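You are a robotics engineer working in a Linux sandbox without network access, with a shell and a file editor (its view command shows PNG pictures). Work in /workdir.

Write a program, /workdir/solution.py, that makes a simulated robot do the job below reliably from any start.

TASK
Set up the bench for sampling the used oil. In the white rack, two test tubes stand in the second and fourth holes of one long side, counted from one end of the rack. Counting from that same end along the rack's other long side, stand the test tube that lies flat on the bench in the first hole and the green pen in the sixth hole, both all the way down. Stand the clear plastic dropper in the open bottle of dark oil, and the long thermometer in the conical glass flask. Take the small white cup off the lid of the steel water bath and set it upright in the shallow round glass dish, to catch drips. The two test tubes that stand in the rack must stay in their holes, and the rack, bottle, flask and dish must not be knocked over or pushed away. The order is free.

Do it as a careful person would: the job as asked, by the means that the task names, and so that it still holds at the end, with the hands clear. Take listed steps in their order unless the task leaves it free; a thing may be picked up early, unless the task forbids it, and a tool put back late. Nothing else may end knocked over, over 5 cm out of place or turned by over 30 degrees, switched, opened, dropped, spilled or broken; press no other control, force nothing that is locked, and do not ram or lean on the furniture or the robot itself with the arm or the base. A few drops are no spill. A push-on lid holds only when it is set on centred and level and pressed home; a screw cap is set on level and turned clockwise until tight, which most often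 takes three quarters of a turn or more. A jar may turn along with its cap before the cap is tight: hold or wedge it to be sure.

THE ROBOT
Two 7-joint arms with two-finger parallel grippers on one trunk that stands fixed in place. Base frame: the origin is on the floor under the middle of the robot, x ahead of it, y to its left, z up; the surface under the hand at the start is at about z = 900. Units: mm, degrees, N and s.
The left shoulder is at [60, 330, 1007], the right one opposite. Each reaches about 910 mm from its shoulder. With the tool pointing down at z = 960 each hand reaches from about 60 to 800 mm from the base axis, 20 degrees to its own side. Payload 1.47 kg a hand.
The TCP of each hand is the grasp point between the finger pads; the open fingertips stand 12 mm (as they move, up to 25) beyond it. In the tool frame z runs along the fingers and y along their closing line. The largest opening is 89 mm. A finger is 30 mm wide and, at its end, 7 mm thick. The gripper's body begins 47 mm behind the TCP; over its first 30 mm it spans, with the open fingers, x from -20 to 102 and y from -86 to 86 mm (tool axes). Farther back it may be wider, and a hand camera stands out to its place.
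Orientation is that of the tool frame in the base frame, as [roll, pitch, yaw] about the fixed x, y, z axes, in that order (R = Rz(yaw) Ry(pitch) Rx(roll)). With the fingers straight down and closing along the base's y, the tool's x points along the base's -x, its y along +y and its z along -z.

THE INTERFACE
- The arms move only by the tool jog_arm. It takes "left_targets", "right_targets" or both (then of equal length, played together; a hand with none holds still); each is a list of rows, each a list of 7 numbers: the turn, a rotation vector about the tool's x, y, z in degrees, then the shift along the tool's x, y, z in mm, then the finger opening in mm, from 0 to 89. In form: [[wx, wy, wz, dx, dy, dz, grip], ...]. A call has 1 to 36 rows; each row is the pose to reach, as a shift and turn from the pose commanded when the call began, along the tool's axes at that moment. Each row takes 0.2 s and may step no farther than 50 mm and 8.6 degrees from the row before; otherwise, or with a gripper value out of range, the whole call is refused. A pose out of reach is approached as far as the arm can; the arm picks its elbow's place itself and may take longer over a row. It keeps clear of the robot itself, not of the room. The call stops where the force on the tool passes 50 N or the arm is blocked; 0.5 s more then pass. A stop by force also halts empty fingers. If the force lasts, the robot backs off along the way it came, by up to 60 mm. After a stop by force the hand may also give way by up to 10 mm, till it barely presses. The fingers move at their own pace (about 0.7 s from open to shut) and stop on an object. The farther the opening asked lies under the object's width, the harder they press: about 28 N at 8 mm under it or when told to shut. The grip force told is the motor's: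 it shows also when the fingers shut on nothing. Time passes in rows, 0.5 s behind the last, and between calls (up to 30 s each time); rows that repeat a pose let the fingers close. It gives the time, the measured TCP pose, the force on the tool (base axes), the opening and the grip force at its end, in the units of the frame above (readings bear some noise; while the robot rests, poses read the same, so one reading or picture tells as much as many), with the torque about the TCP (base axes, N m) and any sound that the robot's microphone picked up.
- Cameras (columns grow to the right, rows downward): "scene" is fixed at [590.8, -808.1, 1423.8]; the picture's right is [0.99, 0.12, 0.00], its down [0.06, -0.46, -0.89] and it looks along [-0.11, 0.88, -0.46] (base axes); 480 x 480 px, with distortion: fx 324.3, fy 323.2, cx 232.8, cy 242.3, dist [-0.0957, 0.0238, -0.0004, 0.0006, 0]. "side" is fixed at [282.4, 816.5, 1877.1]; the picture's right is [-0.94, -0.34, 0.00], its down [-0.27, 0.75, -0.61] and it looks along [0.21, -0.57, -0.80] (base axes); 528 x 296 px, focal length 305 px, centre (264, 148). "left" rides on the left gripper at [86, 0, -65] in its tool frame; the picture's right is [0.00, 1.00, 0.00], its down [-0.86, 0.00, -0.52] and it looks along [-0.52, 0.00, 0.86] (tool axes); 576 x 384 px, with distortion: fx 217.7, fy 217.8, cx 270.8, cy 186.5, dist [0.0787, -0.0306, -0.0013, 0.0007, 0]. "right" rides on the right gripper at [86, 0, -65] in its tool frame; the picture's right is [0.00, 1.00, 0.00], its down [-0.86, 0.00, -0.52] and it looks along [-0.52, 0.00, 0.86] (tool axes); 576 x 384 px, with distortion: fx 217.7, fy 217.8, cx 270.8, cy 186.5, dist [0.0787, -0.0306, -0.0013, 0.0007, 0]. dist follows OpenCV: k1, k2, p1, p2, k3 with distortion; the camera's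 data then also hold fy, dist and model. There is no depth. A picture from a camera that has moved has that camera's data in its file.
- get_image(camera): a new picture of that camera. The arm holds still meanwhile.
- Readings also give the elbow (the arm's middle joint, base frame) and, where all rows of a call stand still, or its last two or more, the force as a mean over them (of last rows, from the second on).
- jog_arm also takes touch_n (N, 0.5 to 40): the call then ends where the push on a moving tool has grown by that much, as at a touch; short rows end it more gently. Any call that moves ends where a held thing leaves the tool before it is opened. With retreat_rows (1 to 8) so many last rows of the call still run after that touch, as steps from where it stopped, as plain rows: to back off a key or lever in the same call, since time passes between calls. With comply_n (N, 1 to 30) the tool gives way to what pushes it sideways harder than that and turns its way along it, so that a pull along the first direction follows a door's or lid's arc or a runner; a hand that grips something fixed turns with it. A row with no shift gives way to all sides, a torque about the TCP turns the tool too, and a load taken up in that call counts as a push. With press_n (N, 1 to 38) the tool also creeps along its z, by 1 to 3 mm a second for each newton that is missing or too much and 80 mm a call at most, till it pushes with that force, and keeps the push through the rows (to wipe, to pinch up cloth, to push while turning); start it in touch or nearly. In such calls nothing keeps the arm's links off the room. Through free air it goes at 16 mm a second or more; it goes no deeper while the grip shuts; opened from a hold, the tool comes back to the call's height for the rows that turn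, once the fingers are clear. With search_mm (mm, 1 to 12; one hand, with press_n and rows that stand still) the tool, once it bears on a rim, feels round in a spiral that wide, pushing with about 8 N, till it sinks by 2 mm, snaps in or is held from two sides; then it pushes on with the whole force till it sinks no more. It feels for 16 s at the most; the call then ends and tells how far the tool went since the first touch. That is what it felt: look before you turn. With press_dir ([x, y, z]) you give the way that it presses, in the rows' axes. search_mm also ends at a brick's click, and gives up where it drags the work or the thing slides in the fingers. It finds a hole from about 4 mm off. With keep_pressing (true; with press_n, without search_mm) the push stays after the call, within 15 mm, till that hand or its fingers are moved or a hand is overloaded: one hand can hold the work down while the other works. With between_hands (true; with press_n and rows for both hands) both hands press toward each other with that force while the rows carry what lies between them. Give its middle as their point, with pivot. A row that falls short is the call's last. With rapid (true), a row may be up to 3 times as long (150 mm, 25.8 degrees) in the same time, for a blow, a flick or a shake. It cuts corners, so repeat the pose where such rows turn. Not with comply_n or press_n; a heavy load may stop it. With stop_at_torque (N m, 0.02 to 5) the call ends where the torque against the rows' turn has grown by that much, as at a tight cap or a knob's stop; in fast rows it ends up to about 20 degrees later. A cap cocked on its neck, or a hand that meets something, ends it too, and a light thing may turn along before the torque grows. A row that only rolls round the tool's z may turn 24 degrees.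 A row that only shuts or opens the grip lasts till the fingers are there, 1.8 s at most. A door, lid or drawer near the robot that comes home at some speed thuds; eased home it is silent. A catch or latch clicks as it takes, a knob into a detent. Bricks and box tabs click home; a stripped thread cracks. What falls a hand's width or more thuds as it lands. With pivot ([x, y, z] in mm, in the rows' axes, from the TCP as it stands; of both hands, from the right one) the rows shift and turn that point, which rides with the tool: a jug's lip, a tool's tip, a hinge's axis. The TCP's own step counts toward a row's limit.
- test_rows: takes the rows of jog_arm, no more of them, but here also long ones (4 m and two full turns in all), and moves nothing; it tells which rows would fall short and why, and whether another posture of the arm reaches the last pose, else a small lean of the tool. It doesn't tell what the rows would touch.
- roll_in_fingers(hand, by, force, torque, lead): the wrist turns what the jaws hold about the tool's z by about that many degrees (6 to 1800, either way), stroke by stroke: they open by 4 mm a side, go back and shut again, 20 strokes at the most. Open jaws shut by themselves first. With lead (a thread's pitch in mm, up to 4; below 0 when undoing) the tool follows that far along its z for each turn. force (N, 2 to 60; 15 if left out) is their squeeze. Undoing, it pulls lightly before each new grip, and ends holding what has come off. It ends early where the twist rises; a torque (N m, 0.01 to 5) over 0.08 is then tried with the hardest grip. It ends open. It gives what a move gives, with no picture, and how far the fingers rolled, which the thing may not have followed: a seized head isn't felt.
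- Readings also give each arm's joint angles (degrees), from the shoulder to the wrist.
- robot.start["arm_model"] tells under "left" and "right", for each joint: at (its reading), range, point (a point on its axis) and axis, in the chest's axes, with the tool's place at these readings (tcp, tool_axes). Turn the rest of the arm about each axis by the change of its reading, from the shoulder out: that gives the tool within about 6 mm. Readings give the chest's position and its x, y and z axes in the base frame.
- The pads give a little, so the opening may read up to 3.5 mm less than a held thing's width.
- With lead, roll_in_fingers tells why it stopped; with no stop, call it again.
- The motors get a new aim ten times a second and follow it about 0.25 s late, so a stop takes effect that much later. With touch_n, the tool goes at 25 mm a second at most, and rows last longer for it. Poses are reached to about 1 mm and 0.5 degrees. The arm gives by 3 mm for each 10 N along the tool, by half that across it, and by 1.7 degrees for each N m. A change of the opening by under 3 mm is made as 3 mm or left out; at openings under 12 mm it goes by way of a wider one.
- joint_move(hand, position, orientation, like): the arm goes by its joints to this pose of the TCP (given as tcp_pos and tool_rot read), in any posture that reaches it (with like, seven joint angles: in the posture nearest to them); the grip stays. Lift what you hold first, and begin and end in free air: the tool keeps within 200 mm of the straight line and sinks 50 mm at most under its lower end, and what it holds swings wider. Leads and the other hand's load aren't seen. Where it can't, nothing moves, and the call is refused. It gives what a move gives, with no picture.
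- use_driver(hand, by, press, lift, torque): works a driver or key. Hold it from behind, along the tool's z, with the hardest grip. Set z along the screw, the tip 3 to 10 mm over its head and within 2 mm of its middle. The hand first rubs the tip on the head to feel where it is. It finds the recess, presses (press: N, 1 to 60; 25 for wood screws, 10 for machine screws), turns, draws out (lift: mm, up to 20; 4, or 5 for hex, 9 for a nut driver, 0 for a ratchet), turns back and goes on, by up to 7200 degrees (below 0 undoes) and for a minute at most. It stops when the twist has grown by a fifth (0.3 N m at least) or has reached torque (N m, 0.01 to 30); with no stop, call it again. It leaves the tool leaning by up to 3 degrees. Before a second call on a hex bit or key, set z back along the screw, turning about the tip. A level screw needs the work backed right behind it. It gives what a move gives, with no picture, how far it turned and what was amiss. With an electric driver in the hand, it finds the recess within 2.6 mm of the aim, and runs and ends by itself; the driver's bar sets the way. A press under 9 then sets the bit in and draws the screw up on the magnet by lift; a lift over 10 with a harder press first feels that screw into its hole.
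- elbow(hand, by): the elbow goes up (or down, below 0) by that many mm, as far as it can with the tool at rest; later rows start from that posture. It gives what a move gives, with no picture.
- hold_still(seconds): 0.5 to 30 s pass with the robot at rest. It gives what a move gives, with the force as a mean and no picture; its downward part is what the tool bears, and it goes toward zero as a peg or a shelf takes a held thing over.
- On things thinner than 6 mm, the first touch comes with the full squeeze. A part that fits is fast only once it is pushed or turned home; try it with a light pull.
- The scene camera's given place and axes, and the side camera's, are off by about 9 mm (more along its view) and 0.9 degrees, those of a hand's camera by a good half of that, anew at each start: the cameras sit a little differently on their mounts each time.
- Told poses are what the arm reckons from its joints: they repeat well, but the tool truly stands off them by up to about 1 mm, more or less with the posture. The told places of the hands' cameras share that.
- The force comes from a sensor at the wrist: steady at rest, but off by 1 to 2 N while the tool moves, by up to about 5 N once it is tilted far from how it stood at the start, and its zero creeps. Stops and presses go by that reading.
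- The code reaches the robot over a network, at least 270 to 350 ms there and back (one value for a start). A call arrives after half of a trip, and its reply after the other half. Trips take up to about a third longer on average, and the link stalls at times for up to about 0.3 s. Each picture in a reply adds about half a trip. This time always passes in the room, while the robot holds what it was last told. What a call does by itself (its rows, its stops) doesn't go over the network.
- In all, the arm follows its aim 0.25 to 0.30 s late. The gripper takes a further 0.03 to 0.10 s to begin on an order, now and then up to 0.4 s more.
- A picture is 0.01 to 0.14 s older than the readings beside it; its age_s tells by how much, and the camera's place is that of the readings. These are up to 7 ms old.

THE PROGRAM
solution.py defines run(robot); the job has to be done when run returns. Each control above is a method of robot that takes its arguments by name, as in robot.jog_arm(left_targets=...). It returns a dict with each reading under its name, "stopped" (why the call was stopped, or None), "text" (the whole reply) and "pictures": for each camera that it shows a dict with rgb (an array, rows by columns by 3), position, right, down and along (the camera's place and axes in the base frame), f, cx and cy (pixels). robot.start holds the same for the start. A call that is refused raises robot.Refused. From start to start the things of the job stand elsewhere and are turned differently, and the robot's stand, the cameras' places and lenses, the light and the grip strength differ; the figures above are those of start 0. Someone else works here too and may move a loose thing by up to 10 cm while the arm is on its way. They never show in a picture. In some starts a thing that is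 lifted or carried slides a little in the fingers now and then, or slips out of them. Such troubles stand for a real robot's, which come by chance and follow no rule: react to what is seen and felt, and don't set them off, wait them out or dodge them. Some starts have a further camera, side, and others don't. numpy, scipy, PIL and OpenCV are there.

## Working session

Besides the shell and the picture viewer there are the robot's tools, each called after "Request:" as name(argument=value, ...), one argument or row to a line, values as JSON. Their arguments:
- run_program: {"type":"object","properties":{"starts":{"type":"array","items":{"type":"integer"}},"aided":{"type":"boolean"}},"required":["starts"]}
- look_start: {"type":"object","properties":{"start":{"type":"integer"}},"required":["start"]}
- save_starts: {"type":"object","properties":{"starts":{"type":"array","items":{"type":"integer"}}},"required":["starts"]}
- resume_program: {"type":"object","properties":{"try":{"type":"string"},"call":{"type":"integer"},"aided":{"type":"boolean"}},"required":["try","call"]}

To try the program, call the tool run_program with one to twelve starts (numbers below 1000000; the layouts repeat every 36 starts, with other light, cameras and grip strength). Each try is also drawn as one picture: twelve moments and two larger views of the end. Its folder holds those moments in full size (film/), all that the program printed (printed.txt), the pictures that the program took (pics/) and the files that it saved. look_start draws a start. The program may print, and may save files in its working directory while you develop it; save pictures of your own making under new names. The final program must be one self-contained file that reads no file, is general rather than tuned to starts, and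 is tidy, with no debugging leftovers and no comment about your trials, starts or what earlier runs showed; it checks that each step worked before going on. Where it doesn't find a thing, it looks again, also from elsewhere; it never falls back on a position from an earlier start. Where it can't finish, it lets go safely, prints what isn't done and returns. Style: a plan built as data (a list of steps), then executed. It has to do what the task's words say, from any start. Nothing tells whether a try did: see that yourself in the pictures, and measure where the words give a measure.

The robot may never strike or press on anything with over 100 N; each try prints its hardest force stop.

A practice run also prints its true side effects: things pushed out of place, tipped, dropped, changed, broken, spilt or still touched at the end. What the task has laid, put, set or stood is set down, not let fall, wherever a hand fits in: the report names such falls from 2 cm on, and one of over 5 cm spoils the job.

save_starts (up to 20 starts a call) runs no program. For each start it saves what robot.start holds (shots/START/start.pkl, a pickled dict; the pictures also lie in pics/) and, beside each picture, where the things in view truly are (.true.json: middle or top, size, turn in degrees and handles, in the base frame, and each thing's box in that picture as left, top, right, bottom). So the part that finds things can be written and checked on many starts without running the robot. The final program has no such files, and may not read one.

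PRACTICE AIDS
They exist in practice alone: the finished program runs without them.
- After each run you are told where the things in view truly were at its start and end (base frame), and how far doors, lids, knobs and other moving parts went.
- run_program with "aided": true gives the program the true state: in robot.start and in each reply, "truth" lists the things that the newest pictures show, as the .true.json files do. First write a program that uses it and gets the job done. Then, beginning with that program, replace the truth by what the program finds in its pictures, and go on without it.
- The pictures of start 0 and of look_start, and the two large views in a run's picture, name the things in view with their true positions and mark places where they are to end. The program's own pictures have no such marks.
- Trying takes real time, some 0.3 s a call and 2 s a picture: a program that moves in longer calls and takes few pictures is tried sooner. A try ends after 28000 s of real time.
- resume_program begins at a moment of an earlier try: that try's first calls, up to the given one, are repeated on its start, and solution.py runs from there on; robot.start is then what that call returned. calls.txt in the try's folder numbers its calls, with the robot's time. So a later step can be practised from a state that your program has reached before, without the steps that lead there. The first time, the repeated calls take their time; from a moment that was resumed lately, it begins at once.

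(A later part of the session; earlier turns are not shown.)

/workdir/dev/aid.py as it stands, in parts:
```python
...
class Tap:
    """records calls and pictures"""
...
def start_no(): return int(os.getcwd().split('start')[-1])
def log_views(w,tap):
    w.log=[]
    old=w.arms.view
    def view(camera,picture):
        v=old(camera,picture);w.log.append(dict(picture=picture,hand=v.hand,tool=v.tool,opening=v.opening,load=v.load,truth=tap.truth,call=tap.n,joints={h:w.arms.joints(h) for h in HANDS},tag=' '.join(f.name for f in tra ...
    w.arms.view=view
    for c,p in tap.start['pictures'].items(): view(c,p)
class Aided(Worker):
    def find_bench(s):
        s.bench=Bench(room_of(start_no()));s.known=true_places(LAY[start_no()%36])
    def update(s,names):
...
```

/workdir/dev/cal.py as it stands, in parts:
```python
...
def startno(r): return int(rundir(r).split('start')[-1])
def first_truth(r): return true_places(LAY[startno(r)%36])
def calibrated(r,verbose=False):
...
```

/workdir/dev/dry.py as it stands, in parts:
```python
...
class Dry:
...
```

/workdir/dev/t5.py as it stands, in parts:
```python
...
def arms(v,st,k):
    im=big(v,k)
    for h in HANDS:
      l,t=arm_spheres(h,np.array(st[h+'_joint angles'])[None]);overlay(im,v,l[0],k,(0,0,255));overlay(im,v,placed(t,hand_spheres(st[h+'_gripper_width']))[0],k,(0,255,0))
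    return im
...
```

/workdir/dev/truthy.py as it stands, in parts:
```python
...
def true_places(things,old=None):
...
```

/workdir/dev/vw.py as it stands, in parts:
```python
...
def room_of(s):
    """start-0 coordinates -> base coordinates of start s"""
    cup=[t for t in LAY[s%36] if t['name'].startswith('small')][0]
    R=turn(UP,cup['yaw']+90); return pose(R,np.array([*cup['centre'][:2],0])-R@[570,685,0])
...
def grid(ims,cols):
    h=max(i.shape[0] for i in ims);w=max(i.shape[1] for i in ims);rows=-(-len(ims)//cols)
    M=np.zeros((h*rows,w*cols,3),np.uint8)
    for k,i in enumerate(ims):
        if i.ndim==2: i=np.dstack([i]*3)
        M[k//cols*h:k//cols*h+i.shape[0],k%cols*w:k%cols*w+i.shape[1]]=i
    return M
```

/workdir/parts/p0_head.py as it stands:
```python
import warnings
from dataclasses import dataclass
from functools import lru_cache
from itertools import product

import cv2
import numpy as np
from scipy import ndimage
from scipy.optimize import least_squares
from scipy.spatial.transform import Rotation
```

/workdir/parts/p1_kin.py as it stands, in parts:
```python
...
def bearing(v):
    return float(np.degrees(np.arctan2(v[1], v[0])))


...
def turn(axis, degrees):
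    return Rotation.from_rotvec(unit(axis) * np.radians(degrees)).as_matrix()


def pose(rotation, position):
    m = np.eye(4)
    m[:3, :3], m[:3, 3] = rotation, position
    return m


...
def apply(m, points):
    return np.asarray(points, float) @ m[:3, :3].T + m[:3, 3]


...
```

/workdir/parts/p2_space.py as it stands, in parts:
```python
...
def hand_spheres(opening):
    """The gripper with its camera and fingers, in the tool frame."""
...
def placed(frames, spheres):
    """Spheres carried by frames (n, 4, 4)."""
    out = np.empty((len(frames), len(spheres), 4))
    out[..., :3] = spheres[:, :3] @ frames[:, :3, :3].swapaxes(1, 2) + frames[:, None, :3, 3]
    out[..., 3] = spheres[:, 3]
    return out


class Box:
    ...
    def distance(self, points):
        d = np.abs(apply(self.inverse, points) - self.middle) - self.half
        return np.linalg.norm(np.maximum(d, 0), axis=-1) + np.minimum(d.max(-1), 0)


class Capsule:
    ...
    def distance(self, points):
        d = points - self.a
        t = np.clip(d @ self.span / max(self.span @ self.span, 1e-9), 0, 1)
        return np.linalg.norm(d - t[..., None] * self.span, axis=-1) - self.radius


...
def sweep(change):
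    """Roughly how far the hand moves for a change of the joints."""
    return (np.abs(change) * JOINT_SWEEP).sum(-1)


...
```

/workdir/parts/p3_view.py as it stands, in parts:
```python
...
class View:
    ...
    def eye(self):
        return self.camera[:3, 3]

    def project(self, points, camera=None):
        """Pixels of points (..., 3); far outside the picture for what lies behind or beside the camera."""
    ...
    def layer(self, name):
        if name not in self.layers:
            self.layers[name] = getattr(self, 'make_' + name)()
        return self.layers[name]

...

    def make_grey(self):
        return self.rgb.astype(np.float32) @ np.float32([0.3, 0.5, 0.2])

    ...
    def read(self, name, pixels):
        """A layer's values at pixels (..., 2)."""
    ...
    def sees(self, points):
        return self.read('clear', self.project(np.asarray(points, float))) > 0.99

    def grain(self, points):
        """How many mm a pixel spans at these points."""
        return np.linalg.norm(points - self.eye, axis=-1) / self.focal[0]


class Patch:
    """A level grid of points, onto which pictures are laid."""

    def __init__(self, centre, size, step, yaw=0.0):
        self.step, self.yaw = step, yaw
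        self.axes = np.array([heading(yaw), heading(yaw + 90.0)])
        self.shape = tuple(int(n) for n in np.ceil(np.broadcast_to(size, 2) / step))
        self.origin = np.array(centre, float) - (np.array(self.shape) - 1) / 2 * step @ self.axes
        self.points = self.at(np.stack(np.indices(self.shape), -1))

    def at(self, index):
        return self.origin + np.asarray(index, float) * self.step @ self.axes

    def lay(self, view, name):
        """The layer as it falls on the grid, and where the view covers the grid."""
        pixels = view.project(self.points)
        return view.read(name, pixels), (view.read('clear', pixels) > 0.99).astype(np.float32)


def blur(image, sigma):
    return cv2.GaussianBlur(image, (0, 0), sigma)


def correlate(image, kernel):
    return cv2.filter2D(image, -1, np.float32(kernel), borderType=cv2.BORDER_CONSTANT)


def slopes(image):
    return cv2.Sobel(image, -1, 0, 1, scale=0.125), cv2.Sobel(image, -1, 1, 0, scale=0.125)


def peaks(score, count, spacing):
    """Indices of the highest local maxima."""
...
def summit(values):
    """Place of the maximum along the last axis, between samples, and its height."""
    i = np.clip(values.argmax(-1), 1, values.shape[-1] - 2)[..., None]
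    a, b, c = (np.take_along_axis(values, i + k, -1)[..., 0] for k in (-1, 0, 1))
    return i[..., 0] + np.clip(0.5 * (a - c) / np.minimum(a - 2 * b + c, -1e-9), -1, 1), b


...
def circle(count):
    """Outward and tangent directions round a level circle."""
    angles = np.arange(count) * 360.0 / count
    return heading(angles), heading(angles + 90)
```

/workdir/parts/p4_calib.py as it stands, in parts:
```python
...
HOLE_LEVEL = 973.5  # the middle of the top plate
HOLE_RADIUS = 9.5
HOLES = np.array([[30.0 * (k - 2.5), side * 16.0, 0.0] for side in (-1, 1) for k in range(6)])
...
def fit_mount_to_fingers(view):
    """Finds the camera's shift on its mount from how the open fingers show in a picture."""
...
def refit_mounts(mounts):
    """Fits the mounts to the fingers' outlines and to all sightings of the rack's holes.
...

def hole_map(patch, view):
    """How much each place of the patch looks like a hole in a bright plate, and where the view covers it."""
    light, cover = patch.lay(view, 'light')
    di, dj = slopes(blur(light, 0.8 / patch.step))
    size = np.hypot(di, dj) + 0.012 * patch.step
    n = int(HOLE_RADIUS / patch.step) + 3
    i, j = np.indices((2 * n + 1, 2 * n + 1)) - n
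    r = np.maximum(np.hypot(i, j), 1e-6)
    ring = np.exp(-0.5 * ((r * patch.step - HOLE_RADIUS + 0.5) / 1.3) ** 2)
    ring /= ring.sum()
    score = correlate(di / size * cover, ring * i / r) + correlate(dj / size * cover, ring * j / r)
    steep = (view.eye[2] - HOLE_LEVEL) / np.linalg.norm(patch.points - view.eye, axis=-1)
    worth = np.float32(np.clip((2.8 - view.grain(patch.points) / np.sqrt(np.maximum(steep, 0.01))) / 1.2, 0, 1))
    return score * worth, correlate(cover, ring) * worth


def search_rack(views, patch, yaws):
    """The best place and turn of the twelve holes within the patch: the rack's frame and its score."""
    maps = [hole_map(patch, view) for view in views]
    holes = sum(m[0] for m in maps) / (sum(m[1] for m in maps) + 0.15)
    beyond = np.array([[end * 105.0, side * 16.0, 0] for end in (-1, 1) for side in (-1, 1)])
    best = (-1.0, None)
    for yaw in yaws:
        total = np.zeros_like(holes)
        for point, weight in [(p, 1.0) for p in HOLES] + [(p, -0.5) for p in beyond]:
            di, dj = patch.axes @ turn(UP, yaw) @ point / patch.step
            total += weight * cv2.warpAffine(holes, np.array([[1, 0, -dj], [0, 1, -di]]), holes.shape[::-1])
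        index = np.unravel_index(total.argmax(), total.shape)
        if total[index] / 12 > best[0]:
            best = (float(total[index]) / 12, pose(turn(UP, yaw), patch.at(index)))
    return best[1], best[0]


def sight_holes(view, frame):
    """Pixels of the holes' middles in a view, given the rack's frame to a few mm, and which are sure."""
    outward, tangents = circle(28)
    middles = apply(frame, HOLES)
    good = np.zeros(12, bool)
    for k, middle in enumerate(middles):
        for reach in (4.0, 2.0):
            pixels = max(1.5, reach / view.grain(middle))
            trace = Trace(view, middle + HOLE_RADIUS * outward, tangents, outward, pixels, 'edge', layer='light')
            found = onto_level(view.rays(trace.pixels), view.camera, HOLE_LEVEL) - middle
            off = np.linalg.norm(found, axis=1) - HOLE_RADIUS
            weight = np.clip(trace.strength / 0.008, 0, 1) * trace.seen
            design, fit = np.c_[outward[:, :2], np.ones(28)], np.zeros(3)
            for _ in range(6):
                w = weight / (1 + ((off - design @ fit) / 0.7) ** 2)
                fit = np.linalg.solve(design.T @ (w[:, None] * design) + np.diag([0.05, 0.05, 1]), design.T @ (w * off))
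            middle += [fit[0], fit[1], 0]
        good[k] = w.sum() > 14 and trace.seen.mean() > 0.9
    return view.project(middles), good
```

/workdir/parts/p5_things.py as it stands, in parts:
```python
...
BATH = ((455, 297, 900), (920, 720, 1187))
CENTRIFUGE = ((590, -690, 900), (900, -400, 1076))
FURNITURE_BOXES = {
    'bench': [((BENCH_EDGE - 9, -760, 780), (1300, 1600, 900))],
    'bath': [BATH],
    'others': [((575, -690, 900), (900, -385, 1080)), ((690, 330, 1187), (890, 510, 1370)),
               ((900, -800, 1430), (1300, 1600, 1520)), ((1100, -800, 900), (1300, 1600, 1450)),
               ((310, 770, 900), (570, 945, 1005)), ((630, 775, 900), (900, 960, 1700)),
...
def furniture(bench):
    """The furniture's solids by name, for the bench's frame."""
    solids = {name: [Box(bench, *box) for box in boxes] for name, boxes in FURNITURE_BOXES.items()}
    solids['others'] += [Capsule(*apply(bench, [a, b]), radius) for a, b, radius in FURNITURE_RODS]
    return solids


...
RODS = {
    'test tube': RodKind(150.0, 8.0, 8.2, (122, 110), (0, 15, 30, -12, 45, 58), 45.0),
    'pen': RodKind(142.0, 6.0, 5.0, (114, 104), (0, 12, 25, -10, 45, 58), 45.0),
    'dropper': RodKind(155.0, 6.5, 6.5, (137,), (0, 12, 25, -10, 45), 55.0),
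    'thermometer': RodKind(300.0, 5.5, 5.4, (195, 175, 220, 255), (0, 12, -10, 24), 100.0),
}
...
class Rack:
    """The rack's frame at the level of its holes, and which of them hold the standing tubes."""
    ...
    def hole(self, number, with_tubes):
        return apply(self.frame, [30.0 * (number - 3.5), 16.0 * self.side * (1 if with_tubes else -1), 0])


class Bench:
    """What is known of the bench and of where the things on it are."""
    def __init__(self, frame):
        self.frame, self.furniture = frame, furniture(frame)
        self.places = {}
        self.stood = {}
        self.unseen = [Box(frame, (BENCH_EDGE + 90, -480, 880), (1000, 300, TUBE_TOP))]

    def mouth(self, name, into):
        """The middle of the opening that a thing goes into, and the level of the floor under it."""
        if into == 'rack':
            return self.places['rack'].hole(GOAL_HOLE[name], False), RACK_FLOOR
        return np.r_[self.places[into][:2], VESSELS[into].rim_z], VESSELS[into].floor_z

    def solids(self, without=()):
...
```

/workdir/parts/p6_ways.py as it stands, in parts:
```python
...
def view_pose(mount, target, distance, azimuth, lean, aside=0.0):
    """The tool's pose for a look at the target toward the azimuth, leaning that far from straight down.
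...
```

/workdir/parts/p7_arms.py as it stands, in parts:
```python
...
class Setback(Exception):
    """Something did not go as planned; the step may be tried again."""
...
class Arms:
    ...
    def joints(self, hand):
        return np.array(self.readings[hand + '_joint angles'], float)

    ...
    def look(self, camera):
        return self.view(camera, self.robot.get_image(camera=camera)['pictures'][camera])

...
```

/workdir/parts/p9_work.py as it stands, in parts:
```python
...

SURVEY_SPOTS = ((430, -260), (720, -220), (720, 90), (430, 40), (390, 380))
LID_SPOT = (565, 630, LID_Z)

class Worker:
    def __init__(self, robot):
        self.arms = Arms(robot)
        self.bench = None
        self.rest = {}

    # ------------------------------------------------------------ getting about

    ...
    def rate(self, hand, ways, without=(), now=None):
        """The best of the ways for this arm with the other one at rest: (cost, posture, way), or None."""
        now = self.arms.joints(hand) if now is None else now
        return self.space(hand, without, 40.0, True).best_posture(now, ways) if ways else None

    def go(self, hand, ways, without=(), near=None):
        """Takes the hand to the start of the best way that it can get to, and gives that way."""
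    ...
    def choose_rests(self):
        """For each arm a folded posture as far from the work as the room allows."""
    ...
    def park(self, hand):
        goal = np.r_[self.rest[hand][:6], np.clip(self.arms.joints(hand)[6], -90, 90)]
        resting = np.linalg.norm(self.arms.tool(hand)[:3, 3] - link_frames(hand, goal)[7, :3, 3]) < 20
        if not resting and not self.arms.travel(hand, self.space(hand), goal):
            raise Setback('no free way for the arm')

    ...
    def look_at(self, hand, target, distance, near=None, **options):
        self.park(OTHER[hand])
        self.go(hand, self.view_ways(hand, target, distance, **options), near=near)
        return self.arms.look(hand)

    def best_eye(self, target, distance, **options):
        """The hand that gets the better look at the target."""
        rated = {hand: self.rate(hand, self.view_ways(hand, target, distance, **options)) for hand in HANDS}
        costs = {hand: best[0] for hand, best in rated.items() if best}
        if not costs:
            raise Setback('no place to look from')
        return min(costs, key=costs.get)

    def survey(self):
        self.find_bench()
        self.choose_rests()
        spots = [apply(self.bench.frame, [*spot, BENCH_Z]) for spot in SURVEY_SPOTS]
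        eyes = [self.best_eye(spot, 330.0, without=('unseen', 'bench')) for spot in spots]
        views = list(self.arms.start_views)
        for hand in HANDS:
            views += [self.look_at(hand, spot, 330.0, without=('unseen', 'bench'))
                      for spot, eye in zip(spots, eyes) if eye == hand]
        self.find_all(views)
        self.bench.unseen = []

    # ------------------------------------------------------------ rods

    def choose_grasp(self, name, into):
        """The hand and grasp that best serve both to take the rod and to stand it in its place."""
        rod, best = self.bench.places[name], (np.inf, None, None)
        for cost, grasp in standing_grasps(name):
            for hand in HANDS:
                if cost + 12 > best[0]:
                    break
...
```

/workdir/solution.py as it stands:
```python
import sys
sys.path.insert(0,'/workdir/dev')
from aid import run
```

```bash
cd /workdir/dev; cat > ../parts/p82_rings.py <<'E'
# ---------------------------------------------------------------- finding round things by their rims

@dataclass(frozen=True)
class Ring:
    z: float
    radius: float
    beside: float       # how far to each side of the line the ground is sampled
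    contrast: float     # by how much the line is typically darker than that
    sure: float         # the score from which it counts as seen


RINGS = {
    'bottle': Ring(1015.0, 18.0, 5.0, 0.35, 0.3),
    'flask': Ring(1041.0, 16.7, 2.6, 0.07, 0.25),
    'dish': Ring(912.0, 42.5, 3.0, 0.07, 0.3),
    'cup': Ring(1207.0, 13.5, 3.0, -0.12, 0.3),
    'standing tube': Ring(1053.0, 8.3, 2.4, 0.07, 0.25),
}


def ridge(middle, one, other, contrast):
    """From -1 to 1: how clearly the middle is lower than both of its sides (higher, if contrast is below 0)."""
    return np.tanh(((one + other) / 2 - middle) / contrast - 0.25 * np.abs((one - other) / contrast))


def ring_map(patch, view, ring, screens=()):
    """How much each place of the patch looks like the middle of the ring, and how much the view counts there."""
    light, cover = patch.lay(view, 'light', screens)
    light = blur(light, max(0.6, 0.2 * ring.beside / patch.step))
    worth = cover * view.worth(patch.points, 0.9 * ring.beside + 0.8)

    def ahead(image, offset):
        di, dj = patch.axes @ offset / patch.step
        return cv2.warpAffine(image, np.array([[1, 0, -dj], [0, 1, -di]]), image.shape[::-1])

    score = weight = 0.0
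    for outward in circle(24)[0]:
        line = ridge(light, ahead(light, ring.beside * outward), ahead(light, -ring.beside * outward), ring.contrast)
        score, weight = score + ahead(line * worth, ring.radius * outward), weight + ahead(worth, ring.radius * outward)
    return score / 24, weight / 24


def search_ring(views, ring, centre, size, step, yaw=0.0, screens=(), allowed=None):
    """The likeliest middle of the ring within a patch about the centre, its score, and how well it was in view."""
    border = ring.radius + ring.beside + 2 * step
    patch = Patch(np.r_[centre[:2], ring.z], np.add(size, 2 * border), step, yaw)
    maps = [ring_map(patch, view, ring, screens) for view in views]
    weight = sum(m[1] for m in maps)
    score = sum(m[0] for m in maps) / (weight + 0.3)
    inside = np.zeros(patch.shape, bool)
    n = int(border / step)
    inside[n:-n, n:-n] = True
    if allowed is not None:
        inside &= allowed(patch.points)
    i, j = peaks(np.where(inside, score, -1), 1, 1)[0]
    i, j = max(i, 1), max(j, 1)
    index = i - 1 + summit(score[i - 1:i + 2, j])[0], j - 1 + summit(score[i, j - 1:j + 2])[0]
    search_ring.dbg = patch, np.where(inside, score, -1)
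    return patch.at(index), float(score[i, j]), float(weight[i, j])
E
python - <<'E'
s=open('../parts/p3_view.py').read()
s=s.replace('''    def make_grey(self):''','''    def make_green(self):
        return self.layer('colour') @ np.float32([-0.5, 1, -0.5])

    def make_warm(self):
        return self.layer('colour') @ np.float32([1, 0, -1])

    def make_grey(self):''')
s=s.replace('''        return np.linalg.norm(points - self.eye, axis=-1) / self.focal[0]
''','''        return np.linalg.norm(points - self.eye, axis=-1) / self.focal[0]

    def worth(self, points, coarsest):
        """From one where level details show sharply, to zero where a pixel spans the coarsest mm."""
        steep = (self.eye[2] - points[..., 2]) / np.linalg.norm(points - self.eye, axis=-1)
        span = self.grain(points) / np.sqrt(np.maximum(steep, 0.01))
        return np.float32(np.clip((1 - span / coarsest) / 0.55, 0, 1))

    def screened(self, points, screens):
        """Which of the points are hidden by one of these solids."""
        rise = np.maximum(self.eye[2] - points[..., 2:], 1.0)
        hidden = np.zeros(points.shape[:-1], bool)
        for height in (3, 25, 50, 75, 105, 135, 170, 220, 280) if screens else ():
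            on_ray = points + (self.eye - points) * np.minimum(height / rise, 0.9)
            for solid in screens:
                hidden |= solid.distance(on_ray) < 3
        return hidden
''')
s=s.replace('''    def lay(self, view, name):
        """The layer as it falls on the grid, and where the view covers the grid."""
        pixels = view.project(self.points)
        return view.read(name, pixels), (view.read('clear', pixels) > 0.99).astype(np.float32)
''','''    def lay(self, view, name, screens=()):
        """The layer as it falls on the grid, and where the view covers the grid."""
        pixels = view.project(self.points)
        cover = view.read('clear', pixels) > 0.99
        skip = max(1, int(8 / self.step))
        hidden = view.screened(self.points[::skip, ::skip], screens)
        cover &= ~hidden.repeat(skip, 0).repeat(skip, 1)[:self.shape[0], :self.shape[1]]
        return view.read(name, pixels), cover.astype(np.float32)
''')
open('../parts/p3_view.py','w').write(s)
E
cat > s5.py <<'E'
from cal import *
for r in sys.argv[1:]:
    vs,M=calibrated(r);T=first_truth(r);B=Bench(room_of(startno(r)));yaw=bearing(B.frame[:3,0])
    sv=[v for v in vs if v.hand and (v.call==0 or v.tag.endswith('survey look_at'))]
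    scr=B.furniture['bath']+B.furniture['others'][:1];out=[]
    for n in('bottle','flask','dish'):
        t=time.time()
        ok=lambda P:(gap(np.concatenate([P,0*P[...,:1]],-1)[...,None,:],scr)>20)&((np.linalg.norm((P-T['bottle'])[...,:2],axis=-1)>55)|(n=='bottle'))
        p,sc,w=search_ring(sv,RINGS[n],apply(B.frame,[660,70,0]),(660,1100),1.6,yaw,scr,ok);P,S=search_ring.dbg
        S=S.copy();S[np.linalg.norm((P.points-T[n])[...,:2],axis=-1)<15]=-1
        out.append(f'{n} {(p-T[n])[:2].round(1)} {sc:.2f} w{w:.1f} other {S.max():.2f}')
    print(r,len(sv),' | '.join(out),'%.1fs'%(time.time()-t))
E
python s5.py 8 9.100 9.115 9.130 9.159
```

```text
8 7 bottle [0.3 1.1] 0.56 w3.2 other 0.29 | flask [ 253.4 -233. ] 0.24 w0.5 other 0.24 | dish [0.3 1. ] 0.41 w2.3 other 0.15 1.1s
9.100 7 bottle [-0.6  0.8] 0.24 w2.5 other 0.23 | flask [ -69.1 -192.6] 0.20 w0.4 other 0.20 | dish [1.9 2. ] 0.18 w2.6 other 0.14 1.0s
9.115 7 bottle [-0.8  0. ] 0.53 w2.6 other 0.25 | flask [-1.4  1.3] 0.36 w1.0 other 0.14 | dish [ 1.  -1.1] 0.23 w2.1 other 0.08 1.1s
9.130 7 bottle [ 0.  -0.2] 0.40 w2.2 other 0.37 | flask [ -48.6 -114.9] 0.25 w0.6 other 0.25 | dish [ 1.3 -1.8] 0.38 w1.6 other 0.15 1.1s
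9.159 7 bottle [0.2 1.7] 0.51 w2.6 other 0.35 | flask [ -19.3 -101.7] 0.30 w0.6 other 0.30 | dish [0.4 1. ] 0.48 w1.1 other 0.11 1.2s
```

```bash
cd /workdir/dev; cat > s6.py <<'E'
from cal import *
ims=[]
for r in sys.argv[1:]:
    vs,M=calibrated(r);T=first_truth(r);c=T['flask'];n=0
    for v in [v for v in vs if (v.call==0 or 'survey' in v.tag)]:
        if v.sees(c+[[0,0,0],[0,0,-70]]).any() and n<9:
            p=v.project((c-[0,0,55])[None])[0];s=min(190/v.grain(c-[0,0,55]),330)
            im=cv2.resize(cv2.getRectSubPix(big(v,1),(int(s),int(s)),tuple(map(float,p))),(170,170),interpolation=cv2.INTER_CUBIC)
            im=np.clip((im-np.median(im))*2+140,0,255).astype(np.uint8)
            e=v.eye-c;sc=search_ring([v],RINGS['flask'],c,8,1.0)
            cv2.putText(im,f"{'S' if v.tag.endswith('survey look_at') else '0' if v.call==0 else 'x'} {np.hypot(*e[:2]):.0f} {e[2]:.0f} {sc[1]:.2f} w{sc[2]:.1f}",(2,10),0,.4,(0,0,255));ims.append(im);n+=1
    ims+=[ims[0]*0]*(9-n)
cv2.imwrite('a.png',grid(ims,9))
E
python s6.py 8 9.100 9.115 9.130 9.159 && echo ok
```

```text
ok
```

View /workdir/dev/a.png

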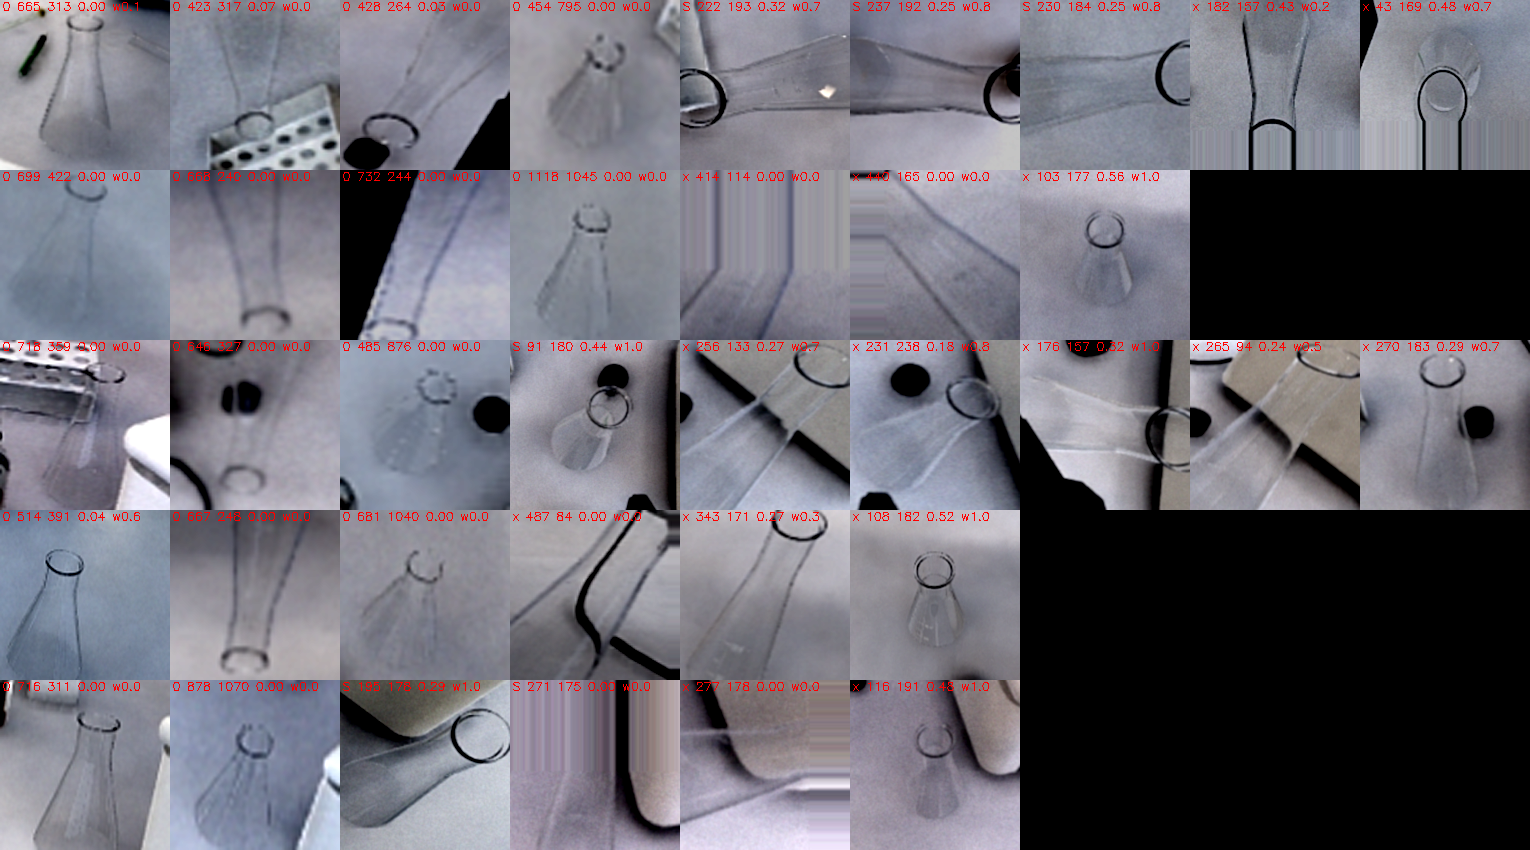

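```bash
cd /workdir/dev; python - <<'E'
s=open('../parts/p82_rings.py').read()
old=s[s.index("    score = weight = 0.0"):s.index("    return score / 24")]
new='''    outward = circle(24)[0]
    lines = [ridge(light, ahead(light, ring.beside * out), ahead(light, -ring.beside * out), ring.contrast)
             for out in outward[:12]]
    score = weight = 0.0
    for k, out in enumerate(outward):
        line = np.maximum(lines[k % 12], -0.4) - 0.7 * np.maximum(lines[(k + 6) % 12], 0)
        score, weight = score + ahead(line * worth, ring.radius * out), weight + ahead(worth, ring.radius * out)
'''
s=s.replace(old,new)
open('../parts/p82_rings.py','w').write(s)
s=open('s5.py').read()
s=s.replace("v.tag.endswith('survey look_at')","'survey' in v.tag")
open('s5.py','w').write(s)
E
python s5.py 8 9.100 9.115 9.130 9.159
```

```text
8 11 bottle [0.2 0.7] 0.48 w4.2 other 0.14 | flask [-0.1  0. ] 0.15 w3.1 other 0.13 | dish [0.2 1.2] 0.41 w2.3 other 0.14 1.8s
9.100 15 bottle [1.2 2.5] 0.24 w5.2 other 0.19 | flask [1.5 0.7] 0.40 w1.0 other 0.14 | dish [1.1 1.1] 0.25 w4.0 other 0.14 2.3s
9.115 15 bottle [0.1 0.1] 0.47 w4.2 other 0.12 | flask [0.4 0.7] 0.15 w5.7 other 0.10 | dish [ 0.7 -0.7] 0.35 w3.1 other 0.09 2.7s
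9.130 15 bottle [0.7 0.1] 0.40 w3.2 other 0.16 | flask [ 0.4 -0.2] 0.27 w1.3 other 0.19 | dish [ 1.4 -1.8] 0.34 w1.6 other 0.13 2.6s
9.159 15 bottle [-0.   1.5] 0.44 w5.3 other 0.15 | flask [0.7 0.6] 0.21 w2.0 other 0.14 | dish [0.4 0.9] 0.40 w1.1 other 0.04 2.5s
```

```bash
cd /workdir/dev; cat >> ../parts/p6_ways.py <<'E'


def survey_points(bench):
    """Points all over the free bench, at the level of what lies there and at that of the rims."""
    points = apply(bench.frame, list(product(range(335, 990, 45), range(-540, 640, 45), (905, 1041))))
    room = gap(np.c_[points, np.zeros(len(points))][:, None], bench.screens(()))
    reach = np.min([np.linalg.norm(points - shoulder, axis=1) for shoulder in SHOULDER.values()], 0)
    return points[(room > 25) & (reach < 950)]


def coverage(view, points, screens):
    return view.worth(points, 3.0) * view.sees(points) * ~view.screened(points, screens)


def survey_ways(bench, view, points):
    """Poses from which a hand's camera, like that of this view, could look over the bench, with what each covers."""
    yaw, solids, screens = bearing(bench.frame[:3, 0]), bench.solids(), bench.screens(())
    tools = np.array([view_pose(view.mount, apply(bench.frame, [x, y, BENCH_Z]), distance, yaw + azimuth, lean)
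                      for x, y in product(range(380, 981, 150), range(-380, 521, 150))
                      for distance, lean in ((330, 0), (390, 0), (360, 25), (440, 25), (500, 45))
                      for azimuth in range(0, 360, 45)])
    wrists = tools[:, :3, 3] - 250 * tools[:, :3, 2]
    usable = (np.linalg.norm(wrists - SHOULDER[view.hand], axis=1) < 700) & (gap(placed(tools, hand_spheres(89.0)), solids) > 35)
    imagined = copy(view)
    ways = []
    for imagined.tool in tools[usable]:
        ways.append((imagined.tool, coverage(imagined, points, screens)))
    return ways
E
sed -i 's/^from dataclasses/from copy import copy\nfrom dataclasses/' ../parts/p0_head.py
python - <<'E'
s=open('../parts/p5_things.py').read()
s+='''
    def screens(self, names):
        """What a camera cannot see through: the apparatus, and those of the named things that have been found."""
        things = self.solids([n for n in (*self.furniture, *self.places, *self.stood, 'unseen', 'standing tubes') if n not in names])
        return self.furniture['bath'] + self.furniture['centrifuge'] + things
'''
s=s.replace("""    'others': [((575, -690, 900), (900, -385, 1080)), ((690, 330, 1187), (890, 510, 1370)),
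""","""    'centrifuge': [((575, -690, 900), (900, -395, 1082))],
    'others': [((690, 330, 1187), (890, 510, 1370)),
""").replace("CENTRIFUGE = ((590, -690, 900), (900, -400, 1076))\n","")
open('../parts/p5_things.py','w').write(s)
s=open('../parts/p9_work.py').read()
old=s[s.index("    def survey(self):"):s.index("    # ------------------------------------------------------------ rods")]
new='''    def survey(self, views, wanted):
        """Further looks, till every part of the bench is covered that many times in these views and the new ones."""
        points, screens = survey_points(self.bench), self.bench.screens(())
        need = np.maximum(wanted - sum(coverage(view, points, screens) for view in views), np.zeros(len(points)))
        options = {view.hand: survey_ways(self.bench, view, points) for view in self.arms.start_views if view.hand}
        chosen = []
        for _ in range(12):
            gains = {hand: [np.minimum(need, covered) @ need for _, covered in options[hand]] for hand in HANDS}
            most = max(max(gains[hand], default=0) for hand in HANDS)
            if most < 4:
                break
            rated = [(best, hand) for hand in HANDS for best in [self.rate(
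                hand, [(70 * (1 - gain / most), [tool], covered) for gain, (tool, covered) in zip(gains[hand], options[hand])
                       if gain > 3], now=EASY_POSTURE)] if best]
            if not rated:
                break
            (_, posture, way), hand = min(rated, key=lambda r: r[0][0])
            chosen.append((hand, posture, way))
            need = np.maximum(need - way[2], 0)
        new = []
        for hand in HANDS:
            mine = [c for c in chosen if c[0] == hand]
            while mine:
                _, _, way = mine.pop(int(np.argmin([sweep(c[1] - self.arms.joints(hand)) for c in mine])))
                with suppress(Setback):
                    self.park(OTHER[hand])
                    self.go(hand, [way])
                    new.append(self.arms.look(hand))
        self.dbg = points, need
        return new

'''
s=s.replace(old,new).replace("SURVEY_SPOTS = ((430, -260), (720, -220), (720, 90), (430, 40), (390, 380))\n","")
open('../parts/p9_work.py','w').write(s)
E
sed -i 's/^from copy import copy/from contextlib import suppress\nfrom copy import copy/' ../parts/p0_head.py; cat dry.py
```

```text
# kinematic stand-in for the robot, to check the planning
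from aid import *
import aid
class Dry:
    class Refused(Exception): pass
    def __init__(s,n):
        s.start=pickle.load(open(f'/workdir/shots/{n}/start.pkl','rb'));s.start['truth']=LAY[n];s.q={h:np.array(s.start[h+'_joint angles']) for h in HANDS};s.w={h:89 for h in HANDS};s.t=0;s.last={}
    def rd(s,st=None):
        r={'time':round(s.t),'stopped':st}
        for h in HANDS:
            T=link_frames(h,s.q[h])[7]
            with warnings.catch_warnings():
                warnings.simplefilter('ignore');e=Rotation.from_matrix(T[:3,:3]).as_euler('xyz',degrees=True)
            r.update({h+'_tcp_pos':T[:3,3],h+'_tool_rot':e,h+'_joint angles':s.q[h],h+'_gripper_width':s.w[h],h+'_wrist_force':[0,0,0]})
        return r
    def get_image(s,camera): return {'pictures':{camera:s.start['pictures'][camera]}}
    def joint_move(s,hand,position,orientation,like): s.t+=1.3+np.abs(s.q[hand]-like).max()/45;s.q[hand]=np.array(like);return s.rd()
    def jog_arm(s,touch_n=None,**k):
        (key,rows),=k.items();h=key.split('_')[0];T=link_frames(h,s.q[h])[7];rows=np.array(rows)
        if touch_n and len(rows)>2: rows=rows[:-1]
        tr,ok=follow(h,[s.q[h]],[T@pose(Rotation.from_rotvec(r[:3],degrees=True).as_matrix(),r[3:6]) for r in rows]);s.q[h]=tr[0,-1];s.t+=.8+.2*len(rows)
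        if not ok[0]: print('  follow not ok',s.q[h].round())
        s.w[h]=rows[-1,6] if rows[-1,6]>12 else {7:16,3:12,4:13,2:11}.get(round(rows[-1,6]),0);return s.rd()
def upd(s,names):
    for n in names: s.bench.places.setdefault(n,s.known[n])
Aided.update=upd
if __name__=='__main__':
  os.makedirs('/tmp/dry',exist_ok=True);os.chdir('/tmp/dry')
  for n in eval(sys.argv[1]):
    if n==11: continue
    aid.start_no=lambda:n;print('==',n,flush=True);run(Dry(n))
```

```bash
cd /workdir/dev; python - <<'E'
s=open('../parts/p4_calib.py').read()
old=s[s.index("def hole_map"):s.index("def sight_holes")]
new='''def hole_map(patch, view):
    """How much each place of the patch looks like a hole in a bright plate, and how much the view counts there."""
    light, cover = patch.lay(view, 'light')
    di, dj = slopes(blur(light, 0.8 / patch.step))
    size = np.hypot(di, dj) + 0.012 * patch.step
    n = int(HOLE_RADIUS / patch.step) + 3
    i, j = np.indices((2 * n + 1, 2 * n + 1)) - n
    r = np.maximum(np.hypot(i, j), 1e-6)
    ring = np.exp(-0.5 * ((r * patch.step - HOLE_RADIUS + 0.5) / 1.3) ** 2)
    ring /= ring.sum()
    score = correlate(di / size * cover, ring * i / r) + correlate(dj / size * cover, ring * j / r)
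    worth = view.worth(patch.points, 2.8)
    return score * worth, correlate(cover, ring) * worth


def search_rack(views, centre, size, yaws):
    """The best place and turn of the twelve holes about the centre: the rack's frame and its score."""
    patch = Patch(np.r_[centre[:2], HOLE_LEVEL], size + 240, 1.5 if size < 400 else 2.5)
    maps = [hole_map(patch, view) for view in views]
    holes = sum(m[0] for m in maps) / (sum(m[1] for m in maps) + 0.15)
    beyond = np.array([[end * 105.0, side * 16.0, 0] for end in (-1, 1) for side in (-1, 1)])
    best = (-1.0, None)
    for yaw in yaws:
        total = sum(weight * patch.ahead(holes, turn(UP, yaw) @ point)
                    for points, weight in ((HOLES, 1.0), (beyond, -0.5)) for point in points)
        place, score = patch.highest(total / 12, 120)
        best = max(best, (score, pose(turn(UP, yaw), place)), key=lambda b: b[0])
    return best[1], best[0]


'''
s=s.replace(old,new)
open('../parts/p4_calib.py','w').write(s)
s=open('../parts/p3_view.py').read()
s=s.replace('''        return view.read(name, pixels), cover.astype(np.float32)
''','''        return view.read(name, pixels), cover.astype(np.float32)

    def ahead(self, image, offset):
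        """For each place, the image's value at this offset from it."""
        di, dj = self.axes @ offset / self.step
        return cv2.warpAffine(image, np.array([[1, 0, -dj], [0, 1, -di]]), image.shape[::-1])

    def highest(self, image, border):
        """Where the image is highest, leaving out a border of that many mm, and its value there."""
        n = max(int(border / self.step), 1)
        inner = image[n:-n, n:-n]
        i, j = np.add(np.unravel_index(inner.argmax(), inner.shape), n)
        index = i - 1 + summit(image[i - 1:i + 2, j])[0], j - 1 + summit(image[i, j - 1:j + 2])[0]
        return self.at(index), float(image[i, j])
''')
open('../parts/p3_view.py','w').write(s)
s=open('../parts/p82_rings.py').read()
old=s[s.index("    def ahead(image"):s.index("    outward = circle(24)")]
s=s.replace("\n"+old,"    ahead = patch.ahead\n")
old=s[s.index("    inside = np.zeros"):]
s=s.replace(old,'''    if allowed is not None:
        score = np.where(allowed(patch.points), score, -1)
    search_ring.dbg = patch, score
    return patch.highest(score, border)


def find_standing_tubes(views, frame):
    """The rack with its holes counted from the end by the standing tubes, and by how much that reading leads."""
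    rims = [search_ring(views, RINGS['standing tube'], hole, 22, 1.0) for hole in apply(frame, HOLES)]
    readings = []
    for end, side in product((1, -1), (1, -1)):
        pair = [rims[6 * (side > 0) + (k - 1 if end > 0 else 6 - k)] for k in (2, 4)]
        rack = Rack(frame @ pose(np.diag([end, end, 1]), 0), side * end)
        readings.append((pair[0][1] + pair[1][1], rack))
    readings.sort(key=lambda reading: -reading[0])
    return readings[0][1], readings[0][0] - readings[1][0]
''').replace("about the centre, its score, and how well it was in view.","about the centre, and its score.")
open('../parts/p82_rings.py','w').write(s)

s=open('../parts/p9_work.py').read()
s=s.replace('''    # ------------------------------------------------------------ rods
''','''    def sight_rack(self, view, frame):
        """Notes where the holes show in the view, to refine that hand's mount; tells whether enough of them did."""
        near, score = search_rack([view], frame[:3, 3], 24, bearing(frame[:3, 0]) + np.arange(-3.0, 3.1, 1.5))
        pixels, good = sight_holes(view, near)
        if score > 0.2 and good.sum() > 5:
            view.mount.sightings.append((self.rack_visit, frame, view, pixels, good))
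        return score > 0.2 and good.sum() > 5

    def find_rack(self, views):
        """Finds the rack, and with it how the hands' cameras truly sit."""
        frame, score = search_rack(views, apply(self.bench.frame, [650, 0, 0]), 900, np.arange(0.0, 180.0, 3.0))
        print('rack', round(score, 2))
        if score < 0.25:
            raise Setback('the rack is not to be seen')
        self.bench.places['rack'] = Rack(frame, 1)
        self.rack_visit += 1
        middle = frame[:3, 3]
        sighted = [view for view in views if view.hand and view.worth(middle, 2.8) > 0.8 and self.sight_rack(view, frame)]
        for hand in sorted(HANDS, key=lambda hand: hand != views[-1].hand):
            eyes = [view.eye for view in sighted if view.hand == hand]
            for _ in range(1 + (len(eyes) < 2)):
                with suppress(Setback):
                    views.append(self.look_at(hand, middle, 240.0, unlike=eyes, without=('rack', 'standing tubes', 'unseen'), least_lean=15))
                    eyes.append(views[-1].eye)
                    self.sight_rack(views[-1], frame)
        frames, miss = refit_mounts(list(self.arms.mounts.values()))
        rack, lead = find_standing_tubes([view for view in views if view.hand], frames.get(self.rack_visit, frame))
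        print('miss', round(miss, 2), 'lead', round(lead, 2), [len(m.sightings) for m in self.arms.mounts.values()])
        self.bench.places['rack'] = rack

    def get_bearings(self):
        views = list(self.arms.start_views)
        for view in views:
            if view.hand:
                fit_mount_to_fingers(view)
                view.layers.pop('clear', None)
        self.bench = Bench(find_bench(views))
        self.choose_rests()
        views = [view for view in views if view.hand]
        views += self.survey(views, 1.5)
        self.find_rack(views)
        self.bench.reframe(find_bench(views, self.bench.frame))
        return views

    # ------------------------------------------------------------ rods
''').replace("        self.rest = {}\n","        self.rest = {}\n        self.rack_visit = 0\n")
open('../parts/p9_work.py','w').write(s)
s=open('../parts/p5_things.py').read()
s=s.replace('''        self.frame, self.furniture = frame, furniture(frame)
        self.places = {}
''','''        self.reframe(frame)
        self.places = {}
''').replace('''    def mouth(self''','''    def reframe(self, frame):
        self.frame, self.furniture = frame, furniture(frame)

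    def mouth(self''')
open('../parts/p5_things.py','w').write(s)
E
cat > col.py <<'E'
from aid import *
def run(robot):
    tap=Tap(robot);w=Worker(tap);log_views(w,tap);t0=time.time();K=true_places(LAY[start_no()%36])
    try:
        views=w.get_bearings();e=np.linalg.inv(room_of(start_no()))@w.bench.frame;r=w.bench.places['rack']
        print('bench %.1f'%bearing(e[:3,0]),(apply(e,[455,297,0])-[455,297,0])[:2].round(),'hole',(r.hole(1,False)-K['rack'].hole(1,False))[:2].round(1),'n',len(views),'left',round(float((w.dbg[1]>1).mean()),2),'t',w.arms.readings['time'],round(time.time()-t0))
        w.bench.places.update(K);w.bench.unseen=[];todo=[]
        for n in('test tube','dropper','pen','thermometer','bottle','flask','dish','cup'):
            p=K[n].at(RODS[n].length/2) if n in RODS else K[n];o=dict(without=(n,'bench')+(('bath',) if n=='cup' else ()),least_lean=25 if n in('bottle','flask') else 0);d=290. if n=='thermometer' else 230.
            try: todo.append((w.best_eye(p,d,**o),n,p,d,o))
            except Setback as e: print('  no look',n)
        for h,n,p,d,o in sorted(todo,key=lambda t:t[0]!=views[-1].hand):
            try: w.look_at(h,p,d,**o);w.log[-1]['tag']='close '+n
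            except Setback as e: print('  extra look',n,e)
    finally:
        pickle.dump(w.log,open('views.pkl','wb'));pickle.dump([c[:3]+(None,c[4]) for c in tap.calls],open('calls.pkl','wb'));print('real',round(time.time()-t0))
E
cat > d2.py <<'E'
from dry import *
for n in eval(sys.argv[1]):
    w=Worker(Dry(n));t=time.time();views=[v for v in w.arms.start_views if v.hand];w.bench=Bench(room_of(n));w.choose_rests()
    new=w.survey(views,1.5);P,need=w.dbg;I=np.linalg.inv(w.bench.frame)
    print(n,[v.hand[0] for v in new],'t',w.arms.readings['time'],'%.1f'%(time.time()-t),len(P),'need>1:',apply(I,P[need>1.1]).round().astype(int).tolist()[:12])
E
python d2.py "[0,15,21,26]"
```

```text
0 ['l', 'l', 'l', 'l', 'l', 'r', 'r', 'r', 'r', 'r', 'r'] t 42 2.0 556 need>1: [[965, -540, 905], [965, -540, 1041], [965, 360, 905], [965, 360, 1041], [965, 405, 905], [965, 405, 1041], [965, 450, 905], [965, 450, 1041], [965, 495, 905], [965, 495, 1041], [965, 540, 905], [965, 540, 1041]]
15 ['l', 'l', 'l', 'l', 'l', 'l', 'l', 'l', 'l', 'l', 'r'] t 47 2.3 542 need>1: [[965, 450, 905], [965, 450, 1041], [965, 495, 905], [965, 495, 1041], [965, 540, 905], [965, 540, 1041], [965, 585, 905], [965, 585, 1041], [965, 630, 905], [965, 630, 1041]]
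21 ['r', 'r', 'r', 'r', 'r', 'r', 'r', 'r', 'r', 'r', 'r'] t 35 1.5 502 need>1: []
26 ['l', 'l', 'r', 'r', 'r', 'r', 'r', 'r', 'r', 'r', 'r', 'r'] t 41 2.2 556 need>1: [[965, 405, 905], [965, 450, 905], [965, 450, 1041], [965, 495, 905], [965, 495, 1041]]
```

```bash
cd /workdir; sed -i 's/    return points\[(room > 25) \& (reach < 950)\]/    behind = (apply(np.linalg.inv(bench.frame), points)[:, :2] > [900, 300]).all(1)\n    return points[(room > 25) \& (reach < 950) \& ~behind]/' parts/p6_ways.py; printf "import sys\nsys.path.insert(0,'/workdir/dev')\nfrom col import run\n" > solution.py; cd dev; python d2.py "[0]"
```

```text
0 ['l', 'l', 'l', 'l', 'l', 'r', 'r', 'r', 'r', 'r', 'r'] t 42 1.7 542 need>1: [[965, -540, 905], [965, -540, 1041]]
```

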